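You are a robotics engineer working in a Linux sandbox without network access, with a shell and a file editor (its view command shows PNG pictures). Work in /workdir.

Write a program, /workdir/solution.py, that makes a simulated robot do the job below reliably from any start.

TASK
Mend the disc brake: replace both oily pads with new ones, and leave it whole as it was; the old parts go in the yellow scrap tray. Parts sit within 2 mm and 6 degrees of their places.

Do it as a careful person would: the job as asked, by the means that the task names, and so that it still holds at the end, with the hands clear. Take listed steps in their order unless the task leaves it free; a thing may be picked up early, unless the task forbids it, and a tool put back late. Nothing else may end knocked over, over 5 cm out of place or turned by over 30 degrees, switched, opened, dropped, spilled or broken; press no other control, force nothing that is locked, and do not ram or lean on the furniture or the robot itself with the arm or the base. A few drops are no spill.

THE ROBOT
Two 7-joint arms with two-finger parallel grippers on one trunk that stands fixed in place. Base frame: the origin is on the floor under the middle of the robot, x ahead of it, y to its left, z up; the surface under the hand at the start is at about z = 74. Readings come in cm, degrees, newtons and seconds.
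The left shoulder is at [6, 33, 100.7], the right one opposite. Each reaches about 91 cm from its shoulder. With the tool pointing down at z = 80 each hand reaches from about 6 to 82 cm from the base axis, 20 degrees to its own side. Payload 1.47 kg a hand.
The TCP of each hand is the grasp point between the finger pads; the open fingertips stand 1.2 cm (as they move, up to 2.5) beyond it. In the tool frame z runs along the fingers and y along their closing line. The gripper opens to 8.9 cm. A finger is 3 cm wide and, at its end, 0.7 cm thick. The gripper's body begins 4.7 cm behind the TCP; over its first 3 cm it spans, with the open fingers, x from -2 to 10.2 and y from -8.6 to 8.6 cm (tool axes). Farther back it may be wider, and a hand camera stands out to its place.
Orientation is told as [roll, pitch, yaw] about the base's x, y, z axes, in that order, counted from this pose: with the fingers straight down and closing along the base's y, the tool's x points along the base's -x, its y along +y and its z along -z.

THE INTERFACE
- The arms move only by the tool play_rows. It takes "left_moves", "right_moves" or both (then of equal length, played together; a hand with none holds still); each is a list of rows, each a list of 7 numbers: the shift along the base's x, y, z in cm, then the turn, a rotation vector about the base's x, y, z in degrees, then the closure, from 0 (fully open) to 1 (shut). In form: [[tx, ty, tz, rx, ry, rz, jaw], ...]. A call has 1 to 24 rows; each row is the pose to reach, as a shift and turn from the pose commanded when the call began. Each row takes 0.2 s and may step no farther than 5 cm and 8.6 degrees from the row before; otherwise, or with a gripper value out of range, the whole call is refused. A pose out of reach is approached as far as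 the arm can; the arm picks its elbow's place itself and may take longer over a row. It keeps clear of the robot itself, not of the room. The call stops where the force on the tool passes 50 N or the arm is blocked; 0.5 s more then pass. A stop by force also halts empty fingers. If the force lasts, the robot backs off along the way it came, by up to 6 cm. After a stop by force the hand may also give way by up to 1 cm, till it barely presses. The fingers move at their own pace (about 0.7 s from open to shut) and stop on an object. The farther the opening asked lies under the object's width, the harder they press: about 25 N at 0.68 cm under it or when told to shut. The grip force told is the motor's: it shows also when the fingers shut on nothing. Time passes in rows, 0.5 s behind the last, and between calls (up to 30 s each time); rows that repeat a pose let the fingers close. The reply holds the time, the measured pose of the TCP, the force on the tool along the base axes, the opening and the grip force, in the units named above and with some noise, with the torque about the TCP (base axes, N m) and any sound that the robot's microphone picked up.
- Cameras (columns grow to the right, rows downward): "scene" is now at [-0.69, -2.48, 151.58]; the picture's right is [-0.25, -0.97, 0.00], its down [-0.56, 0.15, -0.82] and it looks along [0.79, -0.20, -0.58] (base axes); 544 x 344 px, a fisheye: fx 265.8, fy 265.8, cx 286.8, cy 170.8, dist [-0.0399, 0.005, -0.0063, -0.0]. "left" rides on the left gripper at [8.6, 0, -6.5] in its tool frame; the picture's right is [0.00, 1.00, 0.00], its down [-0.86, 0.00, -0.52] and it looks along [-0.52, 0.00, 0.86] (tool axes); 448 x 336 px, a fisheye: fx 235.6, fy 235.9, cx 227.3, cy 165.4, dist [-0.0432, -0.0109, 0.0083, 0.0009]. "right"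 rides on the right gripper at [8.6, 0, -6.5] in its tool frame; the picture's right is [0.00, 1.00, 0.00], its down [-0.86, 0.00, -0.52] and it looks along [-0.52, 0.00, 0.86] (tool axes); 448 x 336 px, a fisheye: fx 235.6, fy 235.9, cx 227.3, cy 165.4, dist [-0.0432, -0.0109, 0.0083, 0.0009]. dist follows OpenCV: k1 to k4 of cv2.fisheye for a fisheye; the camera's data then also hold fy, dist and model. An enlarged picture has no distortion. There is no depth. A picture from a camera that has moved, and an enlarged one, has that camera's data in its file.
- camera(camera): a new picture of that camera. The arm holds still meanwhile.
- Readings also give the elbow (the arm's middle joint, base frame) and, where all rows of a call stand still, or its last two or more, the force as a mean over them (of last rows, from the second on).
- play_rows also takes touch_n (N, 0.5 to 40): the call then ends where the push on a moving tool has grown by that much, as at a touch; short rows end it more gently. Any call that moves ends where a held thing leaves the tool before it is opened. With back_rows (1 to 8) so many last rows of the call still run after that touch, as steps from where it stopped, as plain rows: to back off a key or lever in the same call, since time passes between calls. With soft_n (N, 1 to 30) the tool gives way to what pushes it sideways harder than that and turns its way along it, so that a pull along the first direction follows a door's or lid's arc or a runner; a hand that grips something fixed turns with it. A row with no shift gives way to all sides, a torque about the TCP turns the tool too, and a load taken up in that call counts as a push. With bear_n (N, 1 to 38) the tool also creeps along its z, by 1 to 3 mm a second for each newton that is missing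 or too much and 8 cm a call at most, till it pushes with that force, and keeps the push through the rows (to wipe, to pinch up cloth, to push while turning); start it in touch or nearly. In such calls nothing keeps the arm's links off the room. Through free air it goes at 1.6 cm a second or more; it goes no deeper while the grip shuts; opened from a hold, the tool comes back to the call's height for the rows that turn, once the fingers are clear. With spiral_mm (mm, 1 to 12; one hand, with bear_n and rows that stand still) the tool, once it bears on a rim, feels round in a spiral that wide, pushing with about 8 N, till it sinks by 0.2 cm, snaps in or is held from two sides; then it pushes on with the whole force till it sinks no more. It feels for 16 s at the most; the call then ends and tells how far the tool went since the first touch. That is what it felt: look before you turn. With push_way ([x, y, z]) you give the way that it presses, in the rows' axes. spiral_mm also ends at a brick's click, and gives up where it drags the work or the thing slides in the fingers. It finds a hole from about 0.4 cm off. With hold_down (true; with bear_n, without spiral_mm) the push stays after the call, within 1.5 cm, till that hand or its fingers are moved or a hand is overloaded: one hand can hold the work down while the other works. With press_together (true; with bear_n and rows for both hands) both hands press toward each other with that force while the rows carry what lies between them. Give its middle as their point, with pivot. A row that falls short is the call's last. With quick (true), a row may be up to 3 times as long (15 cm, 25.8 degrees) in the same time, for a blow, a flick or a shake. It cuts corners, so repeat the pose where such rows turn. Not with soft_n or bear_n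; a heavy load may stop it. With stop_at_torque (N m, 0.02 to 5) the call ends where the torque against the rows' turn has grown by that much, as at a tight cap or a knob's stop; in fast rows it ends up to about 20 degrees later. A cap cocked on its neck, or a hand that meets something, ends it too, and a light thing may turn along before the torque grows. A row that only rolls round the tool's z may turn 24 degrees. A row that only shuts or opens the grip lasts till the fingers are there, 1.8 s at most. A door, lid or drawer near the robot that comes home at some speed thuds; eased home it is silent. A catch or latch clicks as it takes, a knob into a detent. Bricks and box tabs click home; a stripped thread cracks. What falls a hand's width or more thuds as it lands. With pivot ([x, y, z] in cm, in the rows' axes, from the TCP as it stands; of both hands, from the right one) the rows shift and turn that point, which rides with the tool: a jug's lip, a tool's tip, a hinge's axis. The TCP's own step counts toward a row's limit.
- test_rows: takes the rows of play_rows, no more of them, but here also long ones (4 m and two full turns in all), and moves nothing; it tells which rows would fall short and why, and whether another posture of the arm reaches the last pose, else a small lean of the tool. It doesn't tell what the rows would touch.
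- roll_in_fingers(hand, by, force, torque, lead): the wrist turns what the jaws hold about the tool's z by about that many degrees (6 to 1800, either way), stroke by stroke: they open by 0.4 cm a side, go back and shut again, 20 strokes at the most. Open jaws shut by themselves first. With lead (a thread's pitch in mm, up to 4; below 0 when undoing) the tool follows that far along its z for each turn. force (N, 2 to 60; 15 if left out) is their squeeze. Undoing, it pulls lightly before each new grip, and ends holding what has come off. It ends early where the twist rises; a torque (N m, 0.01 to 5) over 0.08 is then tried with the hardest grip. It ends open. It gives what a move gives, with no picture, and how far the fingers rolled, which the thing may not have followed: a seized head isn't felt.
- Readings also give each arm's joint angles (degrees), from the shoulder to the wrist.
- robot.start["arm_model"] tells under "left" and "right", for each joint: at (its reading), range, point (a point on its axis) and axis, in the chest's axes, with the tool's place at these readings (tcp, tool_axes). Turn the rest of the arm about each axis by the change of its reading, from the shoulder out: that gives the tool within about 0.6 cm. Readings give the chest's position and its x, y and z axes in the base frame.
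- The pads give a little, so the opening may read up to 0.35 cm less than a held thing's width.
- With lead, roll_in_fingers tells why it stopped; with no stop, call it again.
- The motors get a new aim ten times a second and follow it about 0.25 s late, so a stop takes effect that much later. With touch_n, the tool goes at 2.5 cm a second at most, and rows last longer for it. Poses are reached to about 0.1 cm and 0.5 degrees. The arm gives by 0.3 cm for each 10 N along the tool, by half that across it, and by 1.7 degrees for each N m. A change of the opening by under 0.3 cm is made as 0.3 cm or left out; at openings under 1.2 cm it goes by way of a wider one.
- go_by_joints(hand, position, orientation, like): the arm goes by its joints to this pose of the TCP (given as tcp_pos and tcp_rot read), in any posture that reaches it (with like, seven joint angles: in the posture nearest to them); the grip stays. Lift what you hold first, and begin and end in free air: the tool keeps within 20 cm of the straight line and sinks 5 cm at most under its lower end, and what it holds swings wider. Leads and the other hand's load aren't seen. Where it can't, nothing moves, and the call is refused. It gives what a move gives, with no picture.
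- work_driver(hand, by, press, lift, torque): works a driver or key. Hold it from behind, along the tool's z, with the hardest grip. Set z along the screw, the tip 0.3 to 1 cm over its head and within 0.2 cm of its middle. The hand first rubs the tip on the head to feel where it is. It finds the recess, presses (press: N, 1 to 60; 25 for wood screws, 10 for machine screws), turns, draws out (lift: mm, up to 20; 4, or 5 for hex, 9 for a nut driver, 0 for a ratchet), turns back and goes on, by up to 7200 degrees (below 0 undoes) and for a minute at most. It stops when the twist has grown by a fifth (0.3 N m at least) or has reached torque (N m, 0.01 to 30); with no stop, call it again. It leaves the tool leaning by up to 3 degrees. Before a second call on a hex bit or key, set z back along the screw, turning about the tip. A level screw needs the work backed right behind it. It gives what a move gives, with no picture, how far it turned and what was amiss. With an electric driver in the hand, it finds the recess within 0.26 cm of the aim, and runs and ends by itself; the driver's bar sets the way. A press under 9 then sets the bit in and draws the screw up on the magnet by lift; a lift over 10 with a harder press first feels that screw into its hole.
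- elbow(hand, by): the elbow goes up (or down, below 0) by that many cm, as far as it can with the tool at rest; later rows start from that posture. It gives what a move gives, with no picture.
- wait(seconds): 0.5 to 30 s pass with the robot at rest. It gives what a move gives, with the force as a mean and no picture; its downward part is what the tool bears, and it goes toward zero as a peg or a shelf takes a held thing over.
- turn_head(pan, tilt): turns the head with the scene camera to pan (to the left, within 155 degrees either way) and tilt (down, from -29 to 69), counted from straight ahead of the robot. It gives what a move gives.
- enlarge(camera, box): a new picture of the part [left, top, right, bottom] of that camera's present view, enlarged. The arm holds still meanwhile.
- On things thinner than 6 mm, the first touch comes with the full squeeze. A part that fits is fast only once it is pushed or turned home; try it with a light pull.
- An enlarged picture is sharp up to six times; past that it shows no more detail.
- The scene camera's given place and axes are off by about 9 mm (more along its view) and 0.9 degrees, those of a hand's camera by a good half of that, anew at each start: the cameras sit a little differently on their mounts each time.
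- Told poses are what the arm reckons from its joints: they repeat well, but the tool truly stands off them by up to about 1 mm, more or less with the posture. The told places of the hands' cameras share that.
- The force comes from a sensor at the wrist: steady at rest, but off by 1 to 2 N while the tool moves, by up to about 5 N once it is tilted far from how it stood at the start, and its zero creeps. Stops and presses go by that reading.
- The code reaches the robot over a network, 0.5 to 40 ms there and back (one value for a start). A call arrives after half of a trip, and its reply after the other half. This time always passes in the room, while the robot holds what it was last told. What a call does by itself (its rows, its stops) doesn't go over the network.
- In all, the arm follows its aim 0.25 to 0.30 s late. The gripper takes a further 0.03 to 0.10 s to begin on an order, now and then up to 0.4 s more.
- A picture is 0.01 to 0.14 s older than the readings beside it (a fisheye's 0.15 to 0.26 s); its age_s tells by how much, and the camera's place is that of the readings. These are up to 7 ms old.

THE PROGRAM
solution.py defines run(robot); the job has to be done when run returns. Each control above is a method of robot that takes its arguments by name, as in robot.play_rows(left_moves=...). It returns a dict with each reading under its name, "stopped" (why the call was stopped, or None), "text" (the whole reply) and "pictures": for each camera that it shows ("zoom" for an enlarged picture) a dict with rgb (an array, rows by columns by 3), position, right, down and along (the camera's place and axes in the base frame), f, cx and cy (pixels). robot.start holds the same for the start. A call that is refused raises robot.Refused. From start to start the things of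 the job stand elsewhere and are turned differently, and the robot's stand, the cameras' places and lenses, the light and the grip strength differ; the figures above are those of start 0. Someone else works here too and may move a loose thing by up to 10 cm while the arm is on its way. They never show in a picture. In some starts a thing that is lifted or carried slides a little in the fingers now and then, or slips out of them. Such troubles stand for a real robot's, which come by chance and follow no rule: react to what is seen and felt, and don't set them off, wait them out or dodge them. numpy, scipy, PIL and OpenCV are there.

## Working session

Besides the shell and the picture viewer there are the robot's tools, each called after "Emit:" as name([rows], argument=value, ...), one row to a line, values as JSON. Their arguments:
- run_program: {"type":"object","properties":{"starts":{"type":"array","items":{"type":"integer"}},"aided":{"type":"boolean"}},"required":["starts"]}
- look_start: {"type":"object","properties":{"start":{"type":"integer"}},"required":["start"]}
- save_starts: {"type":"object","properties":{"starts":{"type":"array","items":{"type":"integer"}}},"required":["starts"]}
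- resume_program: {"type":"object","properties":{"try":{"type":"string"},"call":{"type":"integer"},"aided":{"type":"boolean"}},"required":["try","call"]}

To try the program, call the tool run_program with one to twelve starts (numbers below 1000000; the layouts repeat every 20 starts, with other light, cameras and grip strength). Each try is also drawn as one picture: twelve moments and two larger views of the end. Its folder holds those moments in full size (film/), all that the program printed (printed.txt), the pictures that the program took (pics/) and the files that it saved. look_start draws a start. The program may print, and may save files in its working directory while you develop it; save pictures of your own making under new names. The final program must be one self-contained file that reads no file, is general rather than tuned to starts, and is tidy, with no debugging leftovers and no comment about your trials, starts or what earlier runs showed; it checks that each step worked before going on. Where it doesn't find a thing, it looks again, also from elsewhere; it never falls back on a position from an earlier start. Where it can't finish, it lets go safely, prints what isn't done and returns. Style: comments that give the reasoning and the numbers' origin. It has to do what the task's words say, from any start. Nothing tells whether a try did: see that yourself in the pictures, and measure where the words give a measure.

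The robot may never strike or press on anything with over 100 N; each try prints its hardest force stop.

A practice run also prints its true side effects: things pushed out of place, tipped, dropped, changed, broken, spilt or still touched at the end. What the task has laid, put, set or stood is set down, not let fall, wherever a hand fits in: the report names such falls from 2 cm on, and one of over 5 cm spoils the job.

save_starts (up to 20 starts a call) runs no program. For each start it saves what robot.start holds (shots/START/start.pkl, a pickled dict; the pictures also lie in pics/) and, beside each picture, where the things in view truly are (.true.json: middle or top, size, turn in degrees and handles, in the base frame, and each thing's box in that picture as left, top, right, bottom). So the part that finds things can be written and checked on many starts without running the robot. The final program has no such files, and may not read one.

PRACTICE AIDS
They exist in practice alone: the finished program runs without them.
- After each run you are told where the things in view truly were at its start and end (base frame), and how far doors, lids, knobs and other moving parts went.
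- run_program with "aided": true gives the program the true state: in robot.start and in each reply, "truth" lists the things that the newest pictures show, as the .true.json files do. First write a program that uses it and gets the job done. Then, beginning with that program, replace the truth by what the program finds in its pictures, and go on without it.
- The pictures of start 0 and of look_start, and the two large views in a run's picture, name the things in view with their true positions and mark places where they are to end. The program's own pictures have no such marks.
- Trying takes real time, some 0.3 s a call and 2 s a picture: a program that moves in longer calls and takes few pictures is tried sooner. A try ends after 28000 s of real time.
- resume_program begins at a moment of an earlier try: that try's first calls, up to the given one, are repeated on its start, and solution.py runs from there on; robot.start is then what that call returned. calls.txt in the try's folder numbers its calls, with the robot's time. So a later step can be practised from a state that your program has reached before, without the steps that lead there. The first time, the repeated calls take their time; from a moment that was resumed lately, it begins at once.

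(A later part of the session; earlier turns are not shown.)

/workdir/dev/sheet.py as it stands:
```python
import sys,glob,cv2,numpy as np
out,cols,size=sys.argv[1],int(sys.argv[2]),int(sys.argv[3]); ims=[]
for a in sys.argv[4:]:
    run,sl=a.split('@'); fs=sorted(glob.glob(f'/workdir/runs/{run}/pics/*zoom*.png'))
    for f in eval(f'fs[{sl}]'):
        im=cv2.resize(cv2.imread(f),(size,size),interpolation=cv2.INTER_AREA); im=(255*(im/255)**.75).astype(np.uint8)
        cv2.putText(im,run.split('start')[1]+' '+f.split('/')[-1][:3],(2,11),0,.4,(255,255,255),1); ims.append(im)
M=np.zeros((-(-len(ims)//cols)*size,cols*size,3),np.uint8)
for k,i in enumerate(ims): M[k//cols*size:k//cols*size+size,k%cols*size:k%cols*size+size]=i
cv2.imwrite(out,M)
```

View /workdir/pics/n.png

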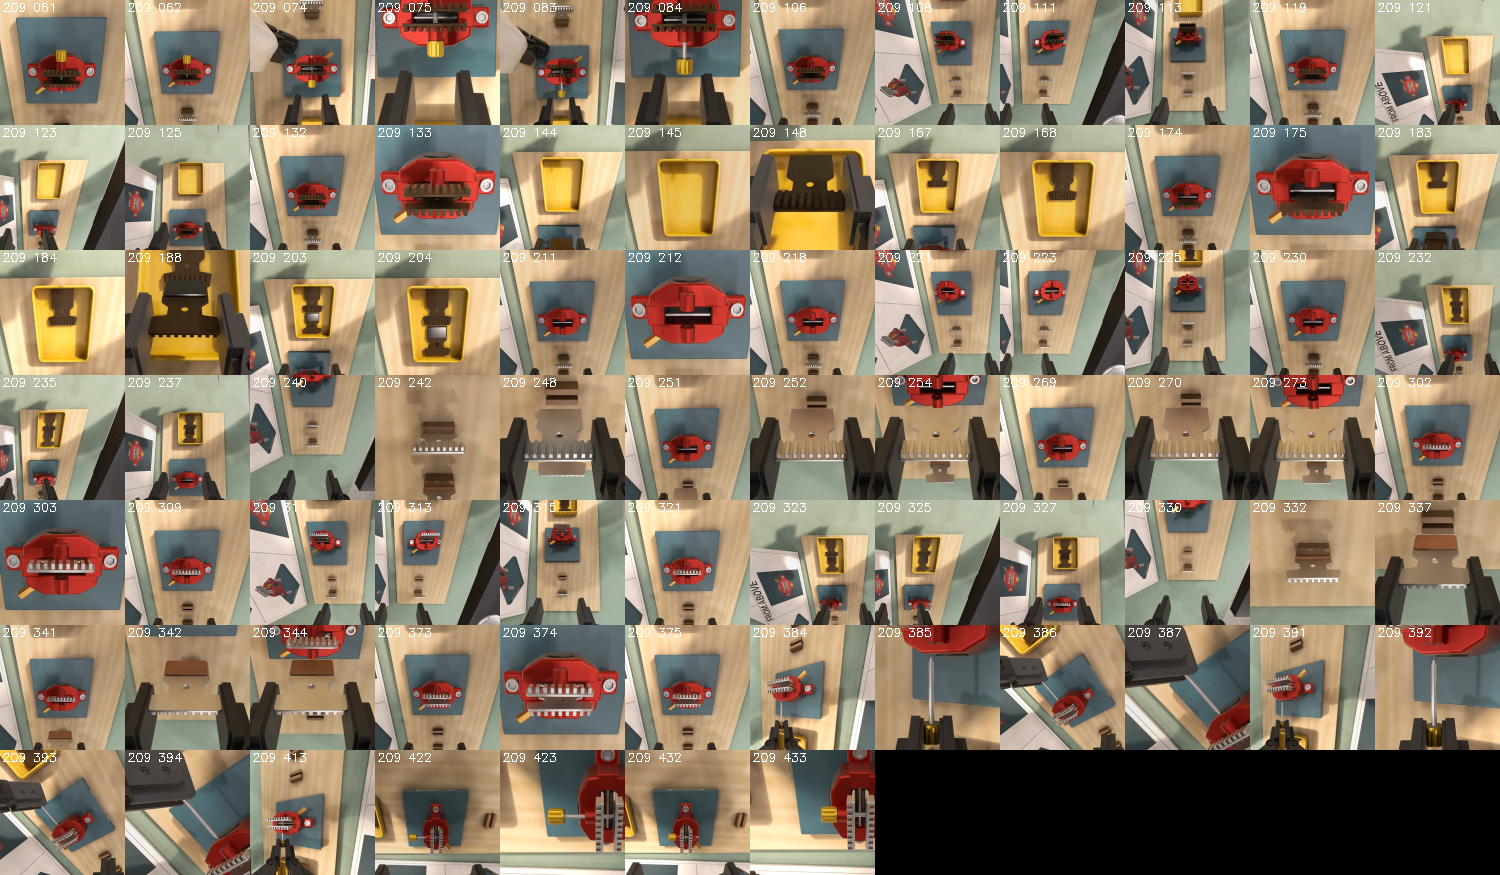

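View /workdir/pics/o.png

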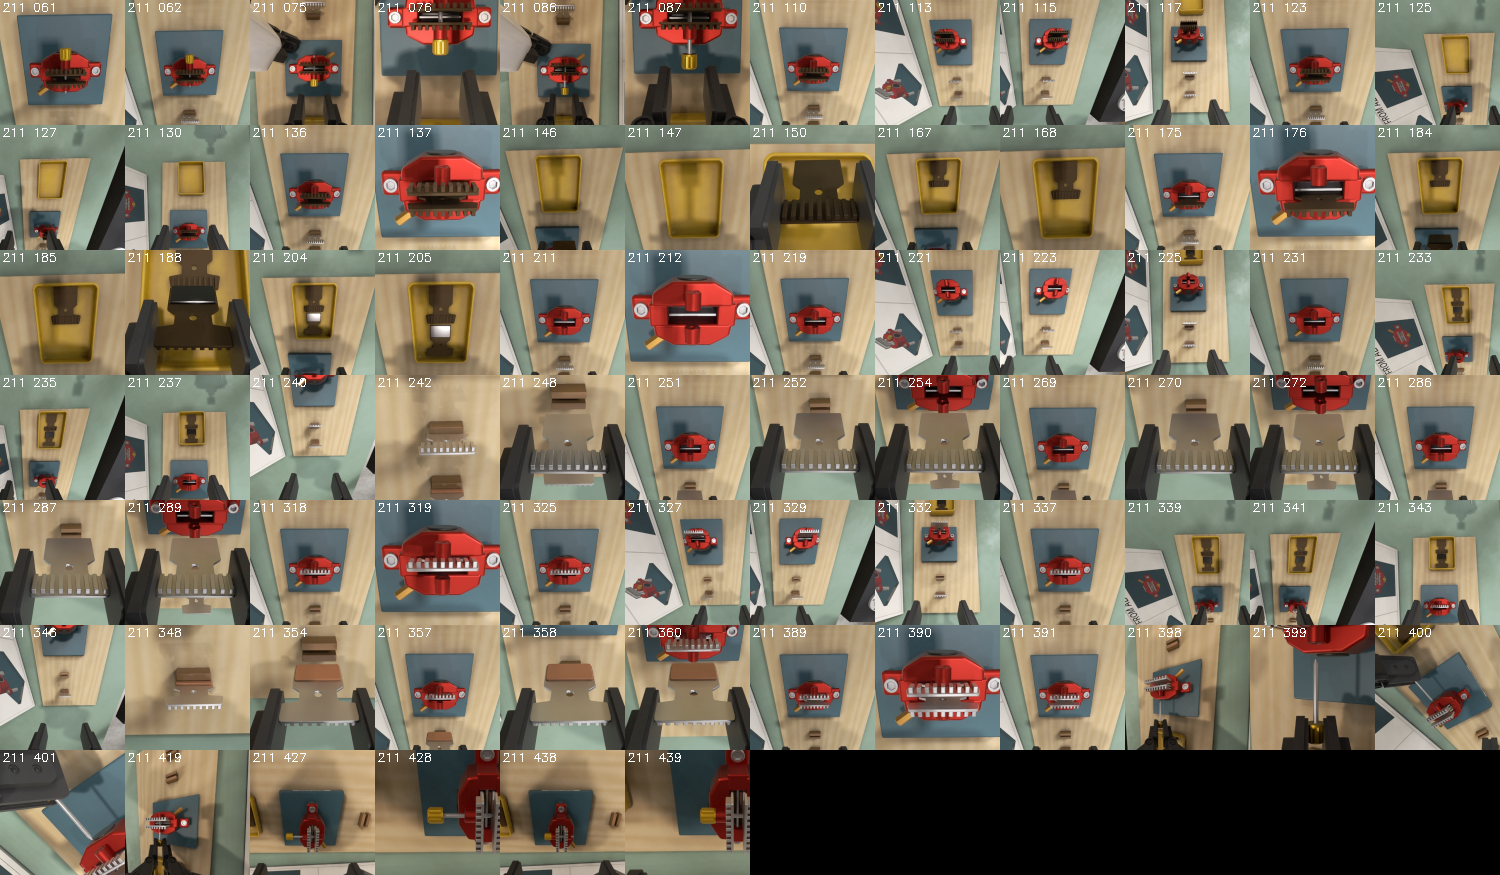

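Emit:
run_program(starts=[212,213,214,215,216,217,218,219,220,221,222,223])

```text
start 212: the program ran to its end; ended at 378 s after 364 calls; force stops 0; side effects: none; picture: runs/037_start212/film.png
truly, at the start (base frame, cm): new silver pad middle [55.5, 14.0, 77.3], turned -90.0 degrees; new silver pad middle [55.5, 8.0, 77.3], turned 90.0 degrees; pad pin middle [55.5, -3.3, 82.3], turned 0.0 degrees; oily pad middle [55.5, -2.5, 81.9], turned -90.0 degrees; oily pad middle [55.5, -3.5, 81.9], turned 90.0 degrees; scrap tray top [54.5, -19.5, 75.3], turned -90.0 degrees; yellow scrap tray middle [54.5, -19.5, 75.9], turned -90.0 degrees; brake caliper middle [55.5, -3.0, 78.8], turned -90.0 degrees; brake board middle [53.5, -3.0, 75.1], turned -90.0 degrees; brake leaflet middle [79.2, 1.3, 87.3], turned -93.0 degrees
truly, at the end (base frame, cm): new silver pad middle [55.6, -2.7, 81.9], turned -90.0 degrees; new silver pad middle [55.6, -3.7, 81.9], turned 90.0 degrees; pad pin middle [55.6, -3.5, 82.3], turned 0.0 degrees; oily pad middle [54.4, -17.3, 75.6], turned -90.0 degrees; oily pad middle [54.4, -22.3, 75.6], turned -90.0 degrees; scrap tray top [54.6, -19.5, 75.3], turned -90.0 degrees; brake caliper middle [55.6, -3.2, 78.8], turned -90.0 degrees; brake board middle [53.5, -3.0, 75.1], turned -90.0 degrees; yellow scrap tray middle [54.6, -19.5, 75.9], turned -90.0 degrees; brake leaflet middle [79.2, 1.3, 87.3], turned -93.0 degrees

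start 213: the program ran to its end; ended at 390 s after 376 calls; force stops 0; side effects: none; picture: runs/037_start213/film.png
truly, at the start (base frame, cm): new silver pad middle [55.5, 19.0, 77.3], turned -90.0 degrees; new silver pad middle [55.5, 13.0, 77.3], turned 90.0 degrees; pad pin middle [55.5, 1.6, 82.3], turned 0.0 degrees; oily pad middle [55.5, 2.5, 81.9], turned -90.0 degrees; oily pad middle [55.5, 1.5, 81.9], turned 90.0 degrees; scrap tray top [54.5, -14.5, 75.3], turned -90.0 degrees; yellow scrap tray middle [54.5, -14.5, 75.9], turned -90.0 degrees; brake caliper middle [55.5, 2.0, 78.8], turned -90.0 degrees; brake board middle [53.5, 2.0, 75.1], turned -90.0 degrees
truly, at the end (base frame, cm): new silver pad middle [55.6, 2.2, 81.9], turned -91.0 degrees; new silver pad middle [55.6, 1.2, 81.9], turned 89.0 degrees; pad pin middle [55.6, 1.3, 82.3], turned -1.0 degrees; oily pad middle [54.5, -12.3, 75.6], turned -91.0 degrees; oily pad middle [54.4, -17.2, 75.6], turned -91.0 degrees; scrap tray top [54.6, -14.5, 75.3], turned -90.0 degrees; brake caliper middle [55.6, 1.7, 78.8], turned -91.0 degrees; brake board middle [53.6, 2.0, 75.1], turned -90.0 degrees; yellow scrap tray middle [54.6, -14.5, 75.9], turned -90.0 degrees; brake leaflet middle [80.5, 5.0, 87.3], turned -99.0 degrees

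start 214: the program ran to its end; ended at 390 s after 376 calls; force stops 0; side effects: none; picture: runs/037_start214/film.png
truly, at the start (base frame, cm): new silver pad middle [45.5, 19.0, 77.3], turned -90.0 degrees; new silver pad middle [45.5, 13.0, 77.3], turned 90.0 degrees; pad pin middle [45.5, 1.6, 82.3], turned 0.0 degrees; oily pad middle [45.5, 2.5, 81.9], turned -90.0 degrees; oily pad middle [45.5, 1.5, 81.9], turned 90.0 degrees; scrap tray top [44.5, -14.5, 75.3], turned -90.0 degrees; yellow scrap tray middle [44.5, -14.5, 75.9], turned -90.0 degrees; brake caliper middle [45.5, 2.0, 78.8], turned -90.0 degrees; brake board middle [43.5, 2.0, 75.1], turned -90.0 degrees; brake leaflet middle [67.7, 1.2, 87.3], turned -88.0 degrees; green lead middle [58.6, -41.0, 74.3]
truly, at the end (base frame, cm): new silver pad middle [45.4, 2.1, 81.9], turned -91.0 degrees; new silver pad middle [45.4, 1.1, 81.9], turned 88.0 degrees; pad pin middle [45.4, 1.2, 82.3], turned -2.0 degrees; oily pad middle [44.5, -12.3, 75.8], turned 91.0 degrees; oily pad middle [44.7, -17.0, 75.6], turned -89.0 degrees; scrap tray top [44.6, -14.5, 75.3], turned -90.0 degrees; brake caliper middle [45.4, 1.6, 78.8], turned -92.0 degrees; brake board middle [43.6, 2.0, 75.1], turned -90.0 degrees; brake leaflet middle [67.7, 1.2, 87.3], turned -88.0 degrees; yellow scrap tray middle [44.6, -14.5, 75.9], turned -90.0 degrees

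start 215: the program ran to its end; ended at 504 s after 415 calls; force stops 0; side effects: none; picture: runs/037_start215/film.png
truly, at the start (base frame, cm): new silver pad middle [45.5, 24.0, 77.3], turned -90.0 degrees; new silver pad middle [45.5, 18.0, 77.3], turned 90.0 degrees; pad pin middle [45.5, 6.7, 82.3], turned 0.0 degrees; oily pad middle [45.5, 7.5, 81.9], turned -90.0 degrees; oily pad middle [45.5, 6.5, 81.9], turned 90.0 degrees; scrap tray top [44.5, -9.5, 75.3], turned -90.0 degrees; yellow scrap tray middle [44.5, -9.5, 75.9], turned -90.0 degrees; brake caliper middle [45.5, 7.0, 78.8], turned -90.0 degrees; brake board middle [43.5, 7.0, 75.1], turned -90.0 degrees; brake leaflet middle [67.5, 14.4, 87.3], turned -92.0 degrees; green lead middle [58.7, -36.0, 74.3]; green plug middle [70.2, -33.0, 74.6], turned -90.0 degrees
truly, at the end (base frame, cm): new silver pad middle [45.5, 7.3, 81.9], turned -90.0 degrees; new silver pad middle [45.5, 6.3, 81.9], turned 90.0 degrees; pad pin middle [45.5, 6.4, 82.3], turned 0.0 degrees; oily pad middle [44.6, -7.3, 75.6], turned -88.0 degrees; oily pad middle [44.5, -12.3, 75.6], turned -91.0 degrees; scrap tray top [44.6, -9.5, 75.3], turned -90.0 degrees; brake caliper middle [45.5, 6.8, 78.8], turned -90.0 degrees; brake board middle [43.6, 7.0, 75.1], turned -90.0 degrees; yellow scrap tray middle [44.6, -9.5, 75.9], turned -90.0 degrees; brake leaflet middle [67.5, 14.4, 87.3], turned -92.0 degrees

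start 216: the program ran to its end; ended at 386 s after 368 calls; force stops 0; side effects: none; picture: runs/037_start216/film.png
truly, at the start (base frame, cm): new silver pad middle [45.5, 19.0, 77.3], turned -90.0 degrees; new silver pad middle [45.5, 13.0, 77.3], turned 90.0 degrees; pad pin middle [45.5, 1.7, 82.3], turned 0.0 degrees; oily pad middle [45.5, 2.5, 81.9], turned -90.0 degrees; oily pad middle [45.5, 1.5, 81.9], turned 90.0 degrees; scrap tray top [44.5, -14.5, 75.3], turned -90.0 degrees; yellow scrap tray middle [44.5, -14.5, 75.9], turned -90.0 degrees; brake caliper middle [45.5, 2.0, 78.8], turned -90.0 degrees; brake board middle [43.5, 2.0, 75.1], turned -90.0 degrees; brake leaflet middle [70.0, 2.1, 87.3], turned -82.0 degrees; green lead middle [58.7, -41.0, 74.3]
truly, at the end (base frame, cm): new silver pad middle [45.7, 2.2, 81.9], turned -90.0 degrees; new silver pad middle [45.7, 1.2, 81.9], turned 90.0 degrees; pad pin middle [45.7, 1.3, 82.3], turned 0.0 degrees; oily pad middle [44.5, -12.3, 75.6], turned -91.0 degrees; oily pad middle [44.5, -17.3, 75.6], turned -91.0 degrees; scrap tray top [44.6, -14.5, 75.3], turned -90.0 degrees; brake caliper middle [45.7, 1.7, 78.8], turned -90.0 degrees; brake board middle [43.6, 2.0, 75.1], turned -90.0 degrees; yellow scrap tray middle [44.6, -14.5, 75.9], turned -90.0 degrees; brake leaflet middle [70.0, 2.1, 87.3], turned -82.0 degrees

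start 217: the program ran to its end; ended at 384 s after 365 calls; force stops 0; side effects: none; picture: runs/037_start217/film.png
truly, at the start (base frame, cm): new silver pad middle [55.5, 29.0, 77.3], turned -90.0 degrees; new silver pad middle [55.5, 23.0, 77.3], turned 90.0 degrees; pad pin middle [55.5, 11.6, 82.3], turned 0.0 degrees; oily pad middle [55.5, 12.5, 81.9], turned -90.0 degrees; oily pad middle [55.5, 11.5, 81.9], turned 90.0 degrees; scrap tray top [54.5, -4.5, 75.3], turned -90.0 degrees; yellow scrap tray middle [54.5, -4.5, 75.9], turned -90.0 degrees; brake caliper middle [55.5, 12.0, 78.8], turned -90.0 degrees; brake board middle [53.5, 12.0, 75.1], turned -90.0 degrees; brake leaflet middle [80.4, 17.2, 87.3], turned -96.0 degrees; green lead middle [68.6, -31.0, 74.3]
truly, at the end (base frame, cm): new silver pad middle [55.7, 12.2, 81.9], turned -90.0 degrees; new silver pad middle [55.6, 11.2, 81.9], turned 90.0 degrees; pad pin middle [55.6, 11.4, 82.3], turned 0.0 degrees; oily pad middle [54.7, -2.3, 75.6], turned -89.0 degrees; oily pad middle [54.6, -7.3, 75.6], turned -90.0 degrees; scrap tray top [54.6, -4.5, 75.3], turned -90.0 degrees; brake caliper middle [55.6, 11.7, 78.8], turned -90.0 degrees; brake board middle [53.6, 12.0, 75.1], turned -90.0 degrees; yellow scrap tray middle [54.6, -4.5, 75.9], turned -90.0 degrees; brake leaflet middle [80.4, 17.2, 87.3], turned -96.0 degrees

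start 218: the program ran to its end; ended at 390 s after 374 calls; force stops 0; side effects: none; picture: runs/037_start218/film.png
truly, at the start (base frame, cm): new silver pad middle [45.5, 19.0, 77.3], turned -90.0 degrees; new silver pad middle [45.5, 13.0, 77.3], turned 90.0 degrees; oily pad middle [45.5, 2.5, 81.9], turned -90.0 degrees; oily pad middle [45.5, 1.5, 81.9], turned 90.0 degrees; scrap tray top [44.5, -14.5, 75.3], turned -90.0 degrees; yellow scrap tray middle [44.5, -14.5, 75.9], turned -90.0 degrees; brake caliper middle [45.5, 2.0, 78.8], turned -90.0 degrees; brake board middle [43.5, 2.0, 75.1], turned -90.0 degrees; brake leaflet middle [69.3, 9.3, 87.3], turned -89.0 degrees
truly, at the end (base frame, cm): new silver pad middle [45.6, 1.9, 81.9], turned -92.0 degrees; new silver pad middle [45.6, 0.9, 81.9], turned 88.0 degrees; pad pin middle [45.6, 1.0, 82.3], turned -2.0 degrees; oily pad middle [44.7, -12.1, 75.6], turned -93.0 degrees; oily pad middle [44.6, -17.2, 75.6], turned -88.0 degrees; scrap tray top [44.6, -14.5, 75.3], turned -90.0 degrees; brake caliper middle [45.6, 1.4, 78.8], turned -92.0 degrees; brake board middle [43.6, 2.0, 75.1], turned -90.0 degrees; yellow scrap tray middle [44.6, -14.5, 75.9], turned -90.0 degrees; brake leaflet middle [69.3, 9.3, 87.3], turned -89.0 degrees

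start 219: the program ran to its end; ended at 374 s after 361 calls; force stops 0; side effects: none; picture: runs/037_start219/film.png
truly, at the start (base frame, cm): new silver pad middle [50.5, 29.0, 77.3], turned -90.0 degrees; new silver pad middle [50.5, 23.0, 77.3], turned 90.0 degrees; pad pin middle [50.5, 11.7, 82.3], turned 0.0 degrees; oily pad middle [50.5, 12.5, 81.9], turned -90.0 degrees; oily pad middle [50.5, 11.5, 81.9], turned 90.0 degrees; scrap tray top [49.5, -4.5, 75.3], turned -90.0 degrees; brake caliper middle [50.5, 12.0, 78.8], turned -90.0 degrees; brake board middle [48.5, 12.0, 75.1], turned -90.0 degrees; brake leaflet middle [73.2, 20.1, 87.3], turned -85.0 degrees; yellow scrap tray middle [49.5, -4.5, 75.9], turned -90.0 degrees
truly, at the end (base frame, cm): new silver pad middle [50.5, 12.2, 81.9], turned -91.0 degrees; new silver pad middle [50.5, 11.2, 81.9], turned 90.0 degrees; pad pin middle [50.5, 11.3, 82.3], turned 0.0 degrees; oily pad middle [49.5, -2.0, 75.6], turned -90.0 degrees; oily pad middle [49.5, -7.2, 75.6], turned -90.0 degrees; scrap tray top [49.6, -4.5, 75.3], turned -90.0 degrees; brake caliper middle [50.5, 11.7, 78.8], turned -91.0 degrees; brake board middle [48.6, 12.0, 75.1], turned -90.0 degrees; yellow scrap tray middle [49.6, -4.5, 75.9], turned -90.0 degrees; brake leaflet middle [73.2, 20.1, 87.3], turned -85.0 degrees

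start 220: the program ran to its end; ended at 380 s after 361 calls; force stops 0; side effects: none; picture: runs/037_start220/film.png
truly, at the start (base frame, cm): new silver pad middle [45.5, 19.0, 77.3], turned -90.0 degrees; new silver pad middle [45.5, 13.0, 77.3], turned 90.0 degrees; pad pin middle [45.5, 1.7, 82.3], turned 0.0 degrees; oily pad middle [45.5, 2.5, 81.9], turned -90.0 degrees; oily pad middle [45.5, 1.5, 81.9], turned 90.0 degrees; scrap tray top [44.5, -14.5, 75.3], turned -90.0 degrees; yellow scrap tray middle [44.5, -14.5, 75.9], turned -90.0 degrees; brake caliper middle [45.5, 2.0, 78.8], turned -90.0 degrees; brake board middle [43.5, 2.0, 75.1], turned -90.0 degrees; brake leaflet middle [68.6, 2.9, 87.3], turned -89.0 degrees; green lead middle [58.7, -41.0, 74.3]; green plug middle [70.2, -38.0, 74.6], turned -90.0 degrees
truly, at the end (base frame, cm): new silver pad middle [45.7, 2.2, 81.9], turned -90.0 degrees; new silver pad middle [45.6, 1.2, 81.9], turned 90.0 degrees; pad pin middle [45.6, 1.3, 82.3], turned 0.0 degrees; oily pad middle [44.6, -12.2, 75.6], turned -88.0 degrees; oily pad middle [44.6, -17.3, 75.6], turned -90.0 degrees; scrap tray top [44.6, -14.5, 75.3], turned -90.0 degrees; brake caliper middle [45.7, 1.7, 78.8], turned -90.0 degrees; brake board middle [43.6, 2.0, 75.1], turned -90.0 degrees; yellow scrap tray middle [44.6, -14.5, 75.9], turned -90.0 degrees; brake leaflet middle [68.6, 2.9, 87.3], turned -89.0 degrees

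start 221: the program ran to its end; ended at 387 s after 380 calls; force stops 0; side effects: none; picture: runs/037_start221/film.png
truly, at the start (base frame, cm): new silver pad middle [50.5, 24.0, 77.3], turned -90.0 degrees; new silver pad middle [50.5, 18.0, 77.3], turned 90.0 degrees; pad pin middle [50.5, 6.7, 82.3], turned 0.0 degrees; oily pad middle [50.5, 7.5, 81.9], turned -90.0 degrees; oily pad middle [50.5, 6.5, 81.9], turned 90.0 degrees; scrap tray top [49.5, -9.5, 75.3], turned -90.0 degrees; yellow scrap tray middle [49.5, -9.5, 75.9], turned -90.0 degrees; brake caliper middle [50.5, 7.0, 78.8], turned -90.0 degrees; brake board middle [48.5, 7.0, 75.1], turned -90.0 degrees; brake leaflet middle [75.5, 10.7, 87.3], turned -97.0 degrees; green lead middle [63.7, -36.0, 74.3]
truly, at the end (base frame, cm): new silver pad middle [50.7, 7.2, 81.9], turned -90.0 degrees; new silver pad middle [50.6, 6.2, 81.9], turned 90.0 degrees; pad pin middle [50.7, 6.3, 82.3], turned 0.0 degrees; oily pad middle [49.3, -7.0, 75.6], turned -89.0 degrees; oily pad middle [49.5, -12.1, 75.6], turned -89.0 degrees; scrap tray top [49.6, -9.5, 75.3], turned -90.0 degrees; brake caliper middle [50.7, 6.7, 78.8], turned -90.0 degrees; brake board middle [48.6, 7.0, 75.1], turned -90.0 degrees; yellow scrap tray middle [49.6, -9.5, 75.9], turned -90.0 degrees; brake leaflet middle [75.5, 10.7, 87.3], turned -97.0 degrees

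start 222: the program ran to its end; ended at 378 s after 363 calls; force stops 0; side effects: none; picture: runs/037_start222/film.png
truly, at the start (base frame, cm): new silver pad middle [45.5, 19.0, 77.3], turned -90.0 degrees; new silver pad middle [45.5, 13.0, 77.3], turned 90.0 degrees; pad pin middle [45.5, 1.7, 82.3], turned 0.0 degrees; oily pad middle [45.5, 2.5, 81.9], turned -90.0 degrees; oily pad middle [45.5, 1.5, 81.9], turned 90.0 degrees; scrap tray top [44.5, -14.5, 75.3], turned -90.0 degrees; yellow scrap tray middle [44.5, -14.5, 75.9], turned -90.0 degrees; brake caliper middle [45.5, 2.0, 78.8], turned -90.0 degrees; brake leaflet middle [68.6, 7.4, 87.3], turned -88.0 degrees; brake board middle [43.5, 2.0, 75.1], turned -90.0 degrees; green lead middle [58.7, -41.0, 74.3]; green plug middle [70.2, -38.0, 74.6], turned -90.0 degrees
truly, at the end (base frame, cm): new silver pad middle [45.5, 2.3, 81.9], turned -90.0 degrees; new silver pad middle [45.5, 1.3, 81.9], turned 90.0 degrees; pad pin middle [45.5, 1.5, 82.3], turned 0.0 degrees; oily pad middle [44.6, -12.2, 75.6], turned -89.0 degrees; oily pad middle [44.4, -17.2, 75.6], turned -89.0 degrees; scrap tray top [44.6, -14.5, 75.3], turned -90.0 degrees; brake caliper middle [45.5, 1.9, 78.8], turned -90.0 degrees; brake board middle [43.5, 2.0, 75.1], turned -90.0 degrees; yellow scrap tray middle [44.6, -14.5, 75.9], turned -90.0 degrees; brake leaflet middle [68.6, 7.4, 87.3], turned -88.0 degrees

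start 223: the program ran to its end; ended at 395 s after 373 calls; force stops 0; side effects: none; picture: runs/037_start223/film.png
truly, at the start (base frame, cm): new silver pad middle [50.5, 19.0, 77.3], turned -90.0 degrees; new silver pad middle [50.5, 13.0, 77.3], turned 90.0 degrees; pad pin middle [50.5, 1.6, 82.3], turned 0.0 degrees; oily pad middle [50.5, 2.5, 81.9], turned -90.0 degrees; oily pad middle [50.5, 1.5, 81.9], turned 90.0 degrees; scrap tray top [49.5, -14.5, 75.3], turned -90.0 degrees; yellow scrap tray middle [49.5, -14.5, 75.9], turned -90.0 degrees; brake caliper middle [50.5, 2.0, 78.8], turned -90.0 degrees; brake board middle [48.5, 2.0, 75.1], turned -90.0 degrees; brake leaflet middle [74.8, 4.6, 87.3], turned -83.0 degrees; green lead middle [63.6, -41.0, 74.3]
truly, at the end (base frame, cm): new silver pad middle [50.4, 1.9, 81.9], turned -92.0 degrees; new silver pad middle [50.4, 1.0, 81.9], turned 88.0 degrees; pad pin middle [50.4, 1.1, 82.3], turned -2.0 degrees; oily pad middle [49.6, -12.0, 75.6], turned -89.0 degrees; oily pad middle [49.6, -17.1, 75.6], turned -89.0 degrees; scrap tray top [49.5, -14.5, 75.3], turned -90.0 degrees; brake caliper middle [50.4, 1.5, 78.8], turned -92.0 degrees; brake board middle [48.5, 2.0, 75.1], turned -90.0 degrees; yellow scrap tray middle [49.5, -14.5, 75.9], turned -90.0 degrees; brake leaflet middle [74.8, 4.6, 87.3], turned -83.0 degrees
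```

```bash
cd /workdir; for s in $(seq 212 223); do echo -n "$s:$(ls runs/037_start$s/pics/*.png | wc -l) "; done; cat runs/03[67]_*/printed.txt | wc -c; cmp solution.py runs/037_start223/solution.py && echo same; python3 dev/sheet.py pics/m.png 4 300 $(for s in $(seq 212 223); do echo 037_start$s@-1:; done); python3 dev/sheet.py pics/n.png 11 136 037_start215@16:
```

```text
212:91 213:93 214:97 215:111 216:91 217:90 218:93 219:90 220:91 221:94 222:91 223:93 0
same
```

View /workdir/pics/m.png

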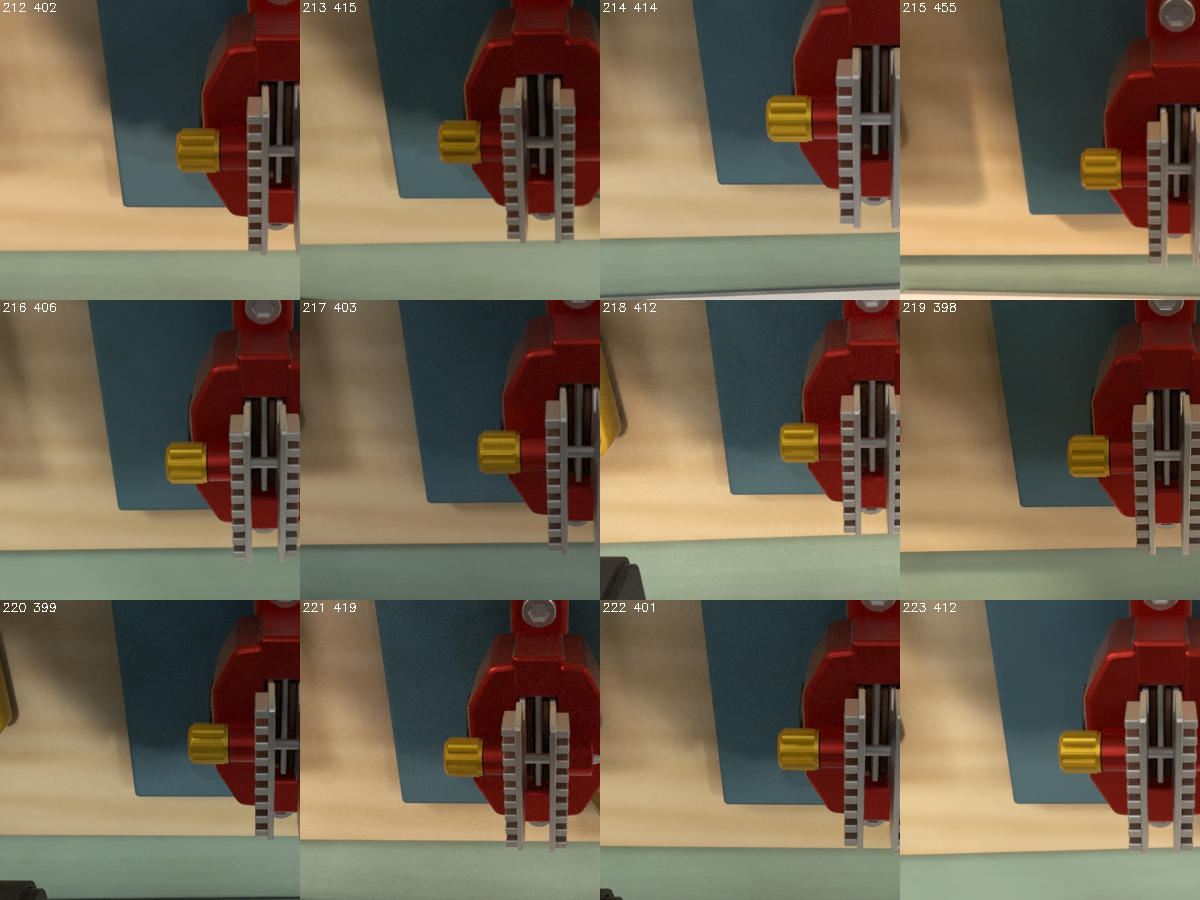

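View /workdir/pics/n.png

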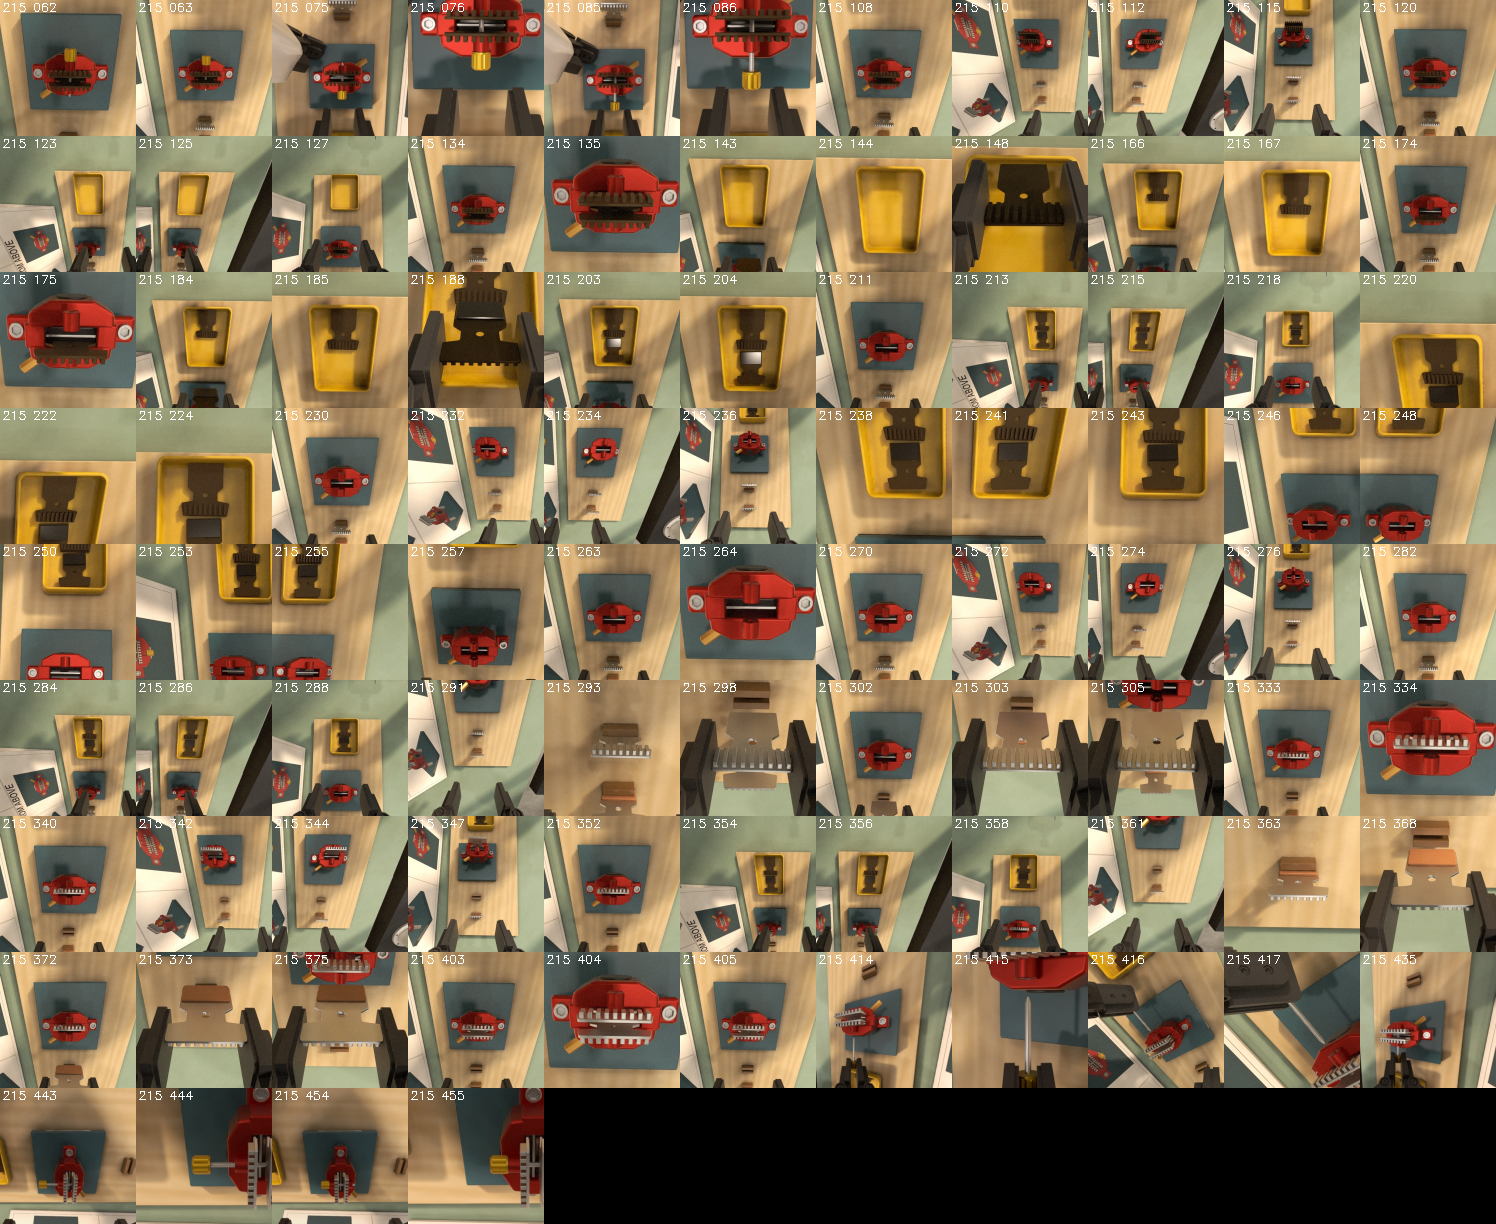

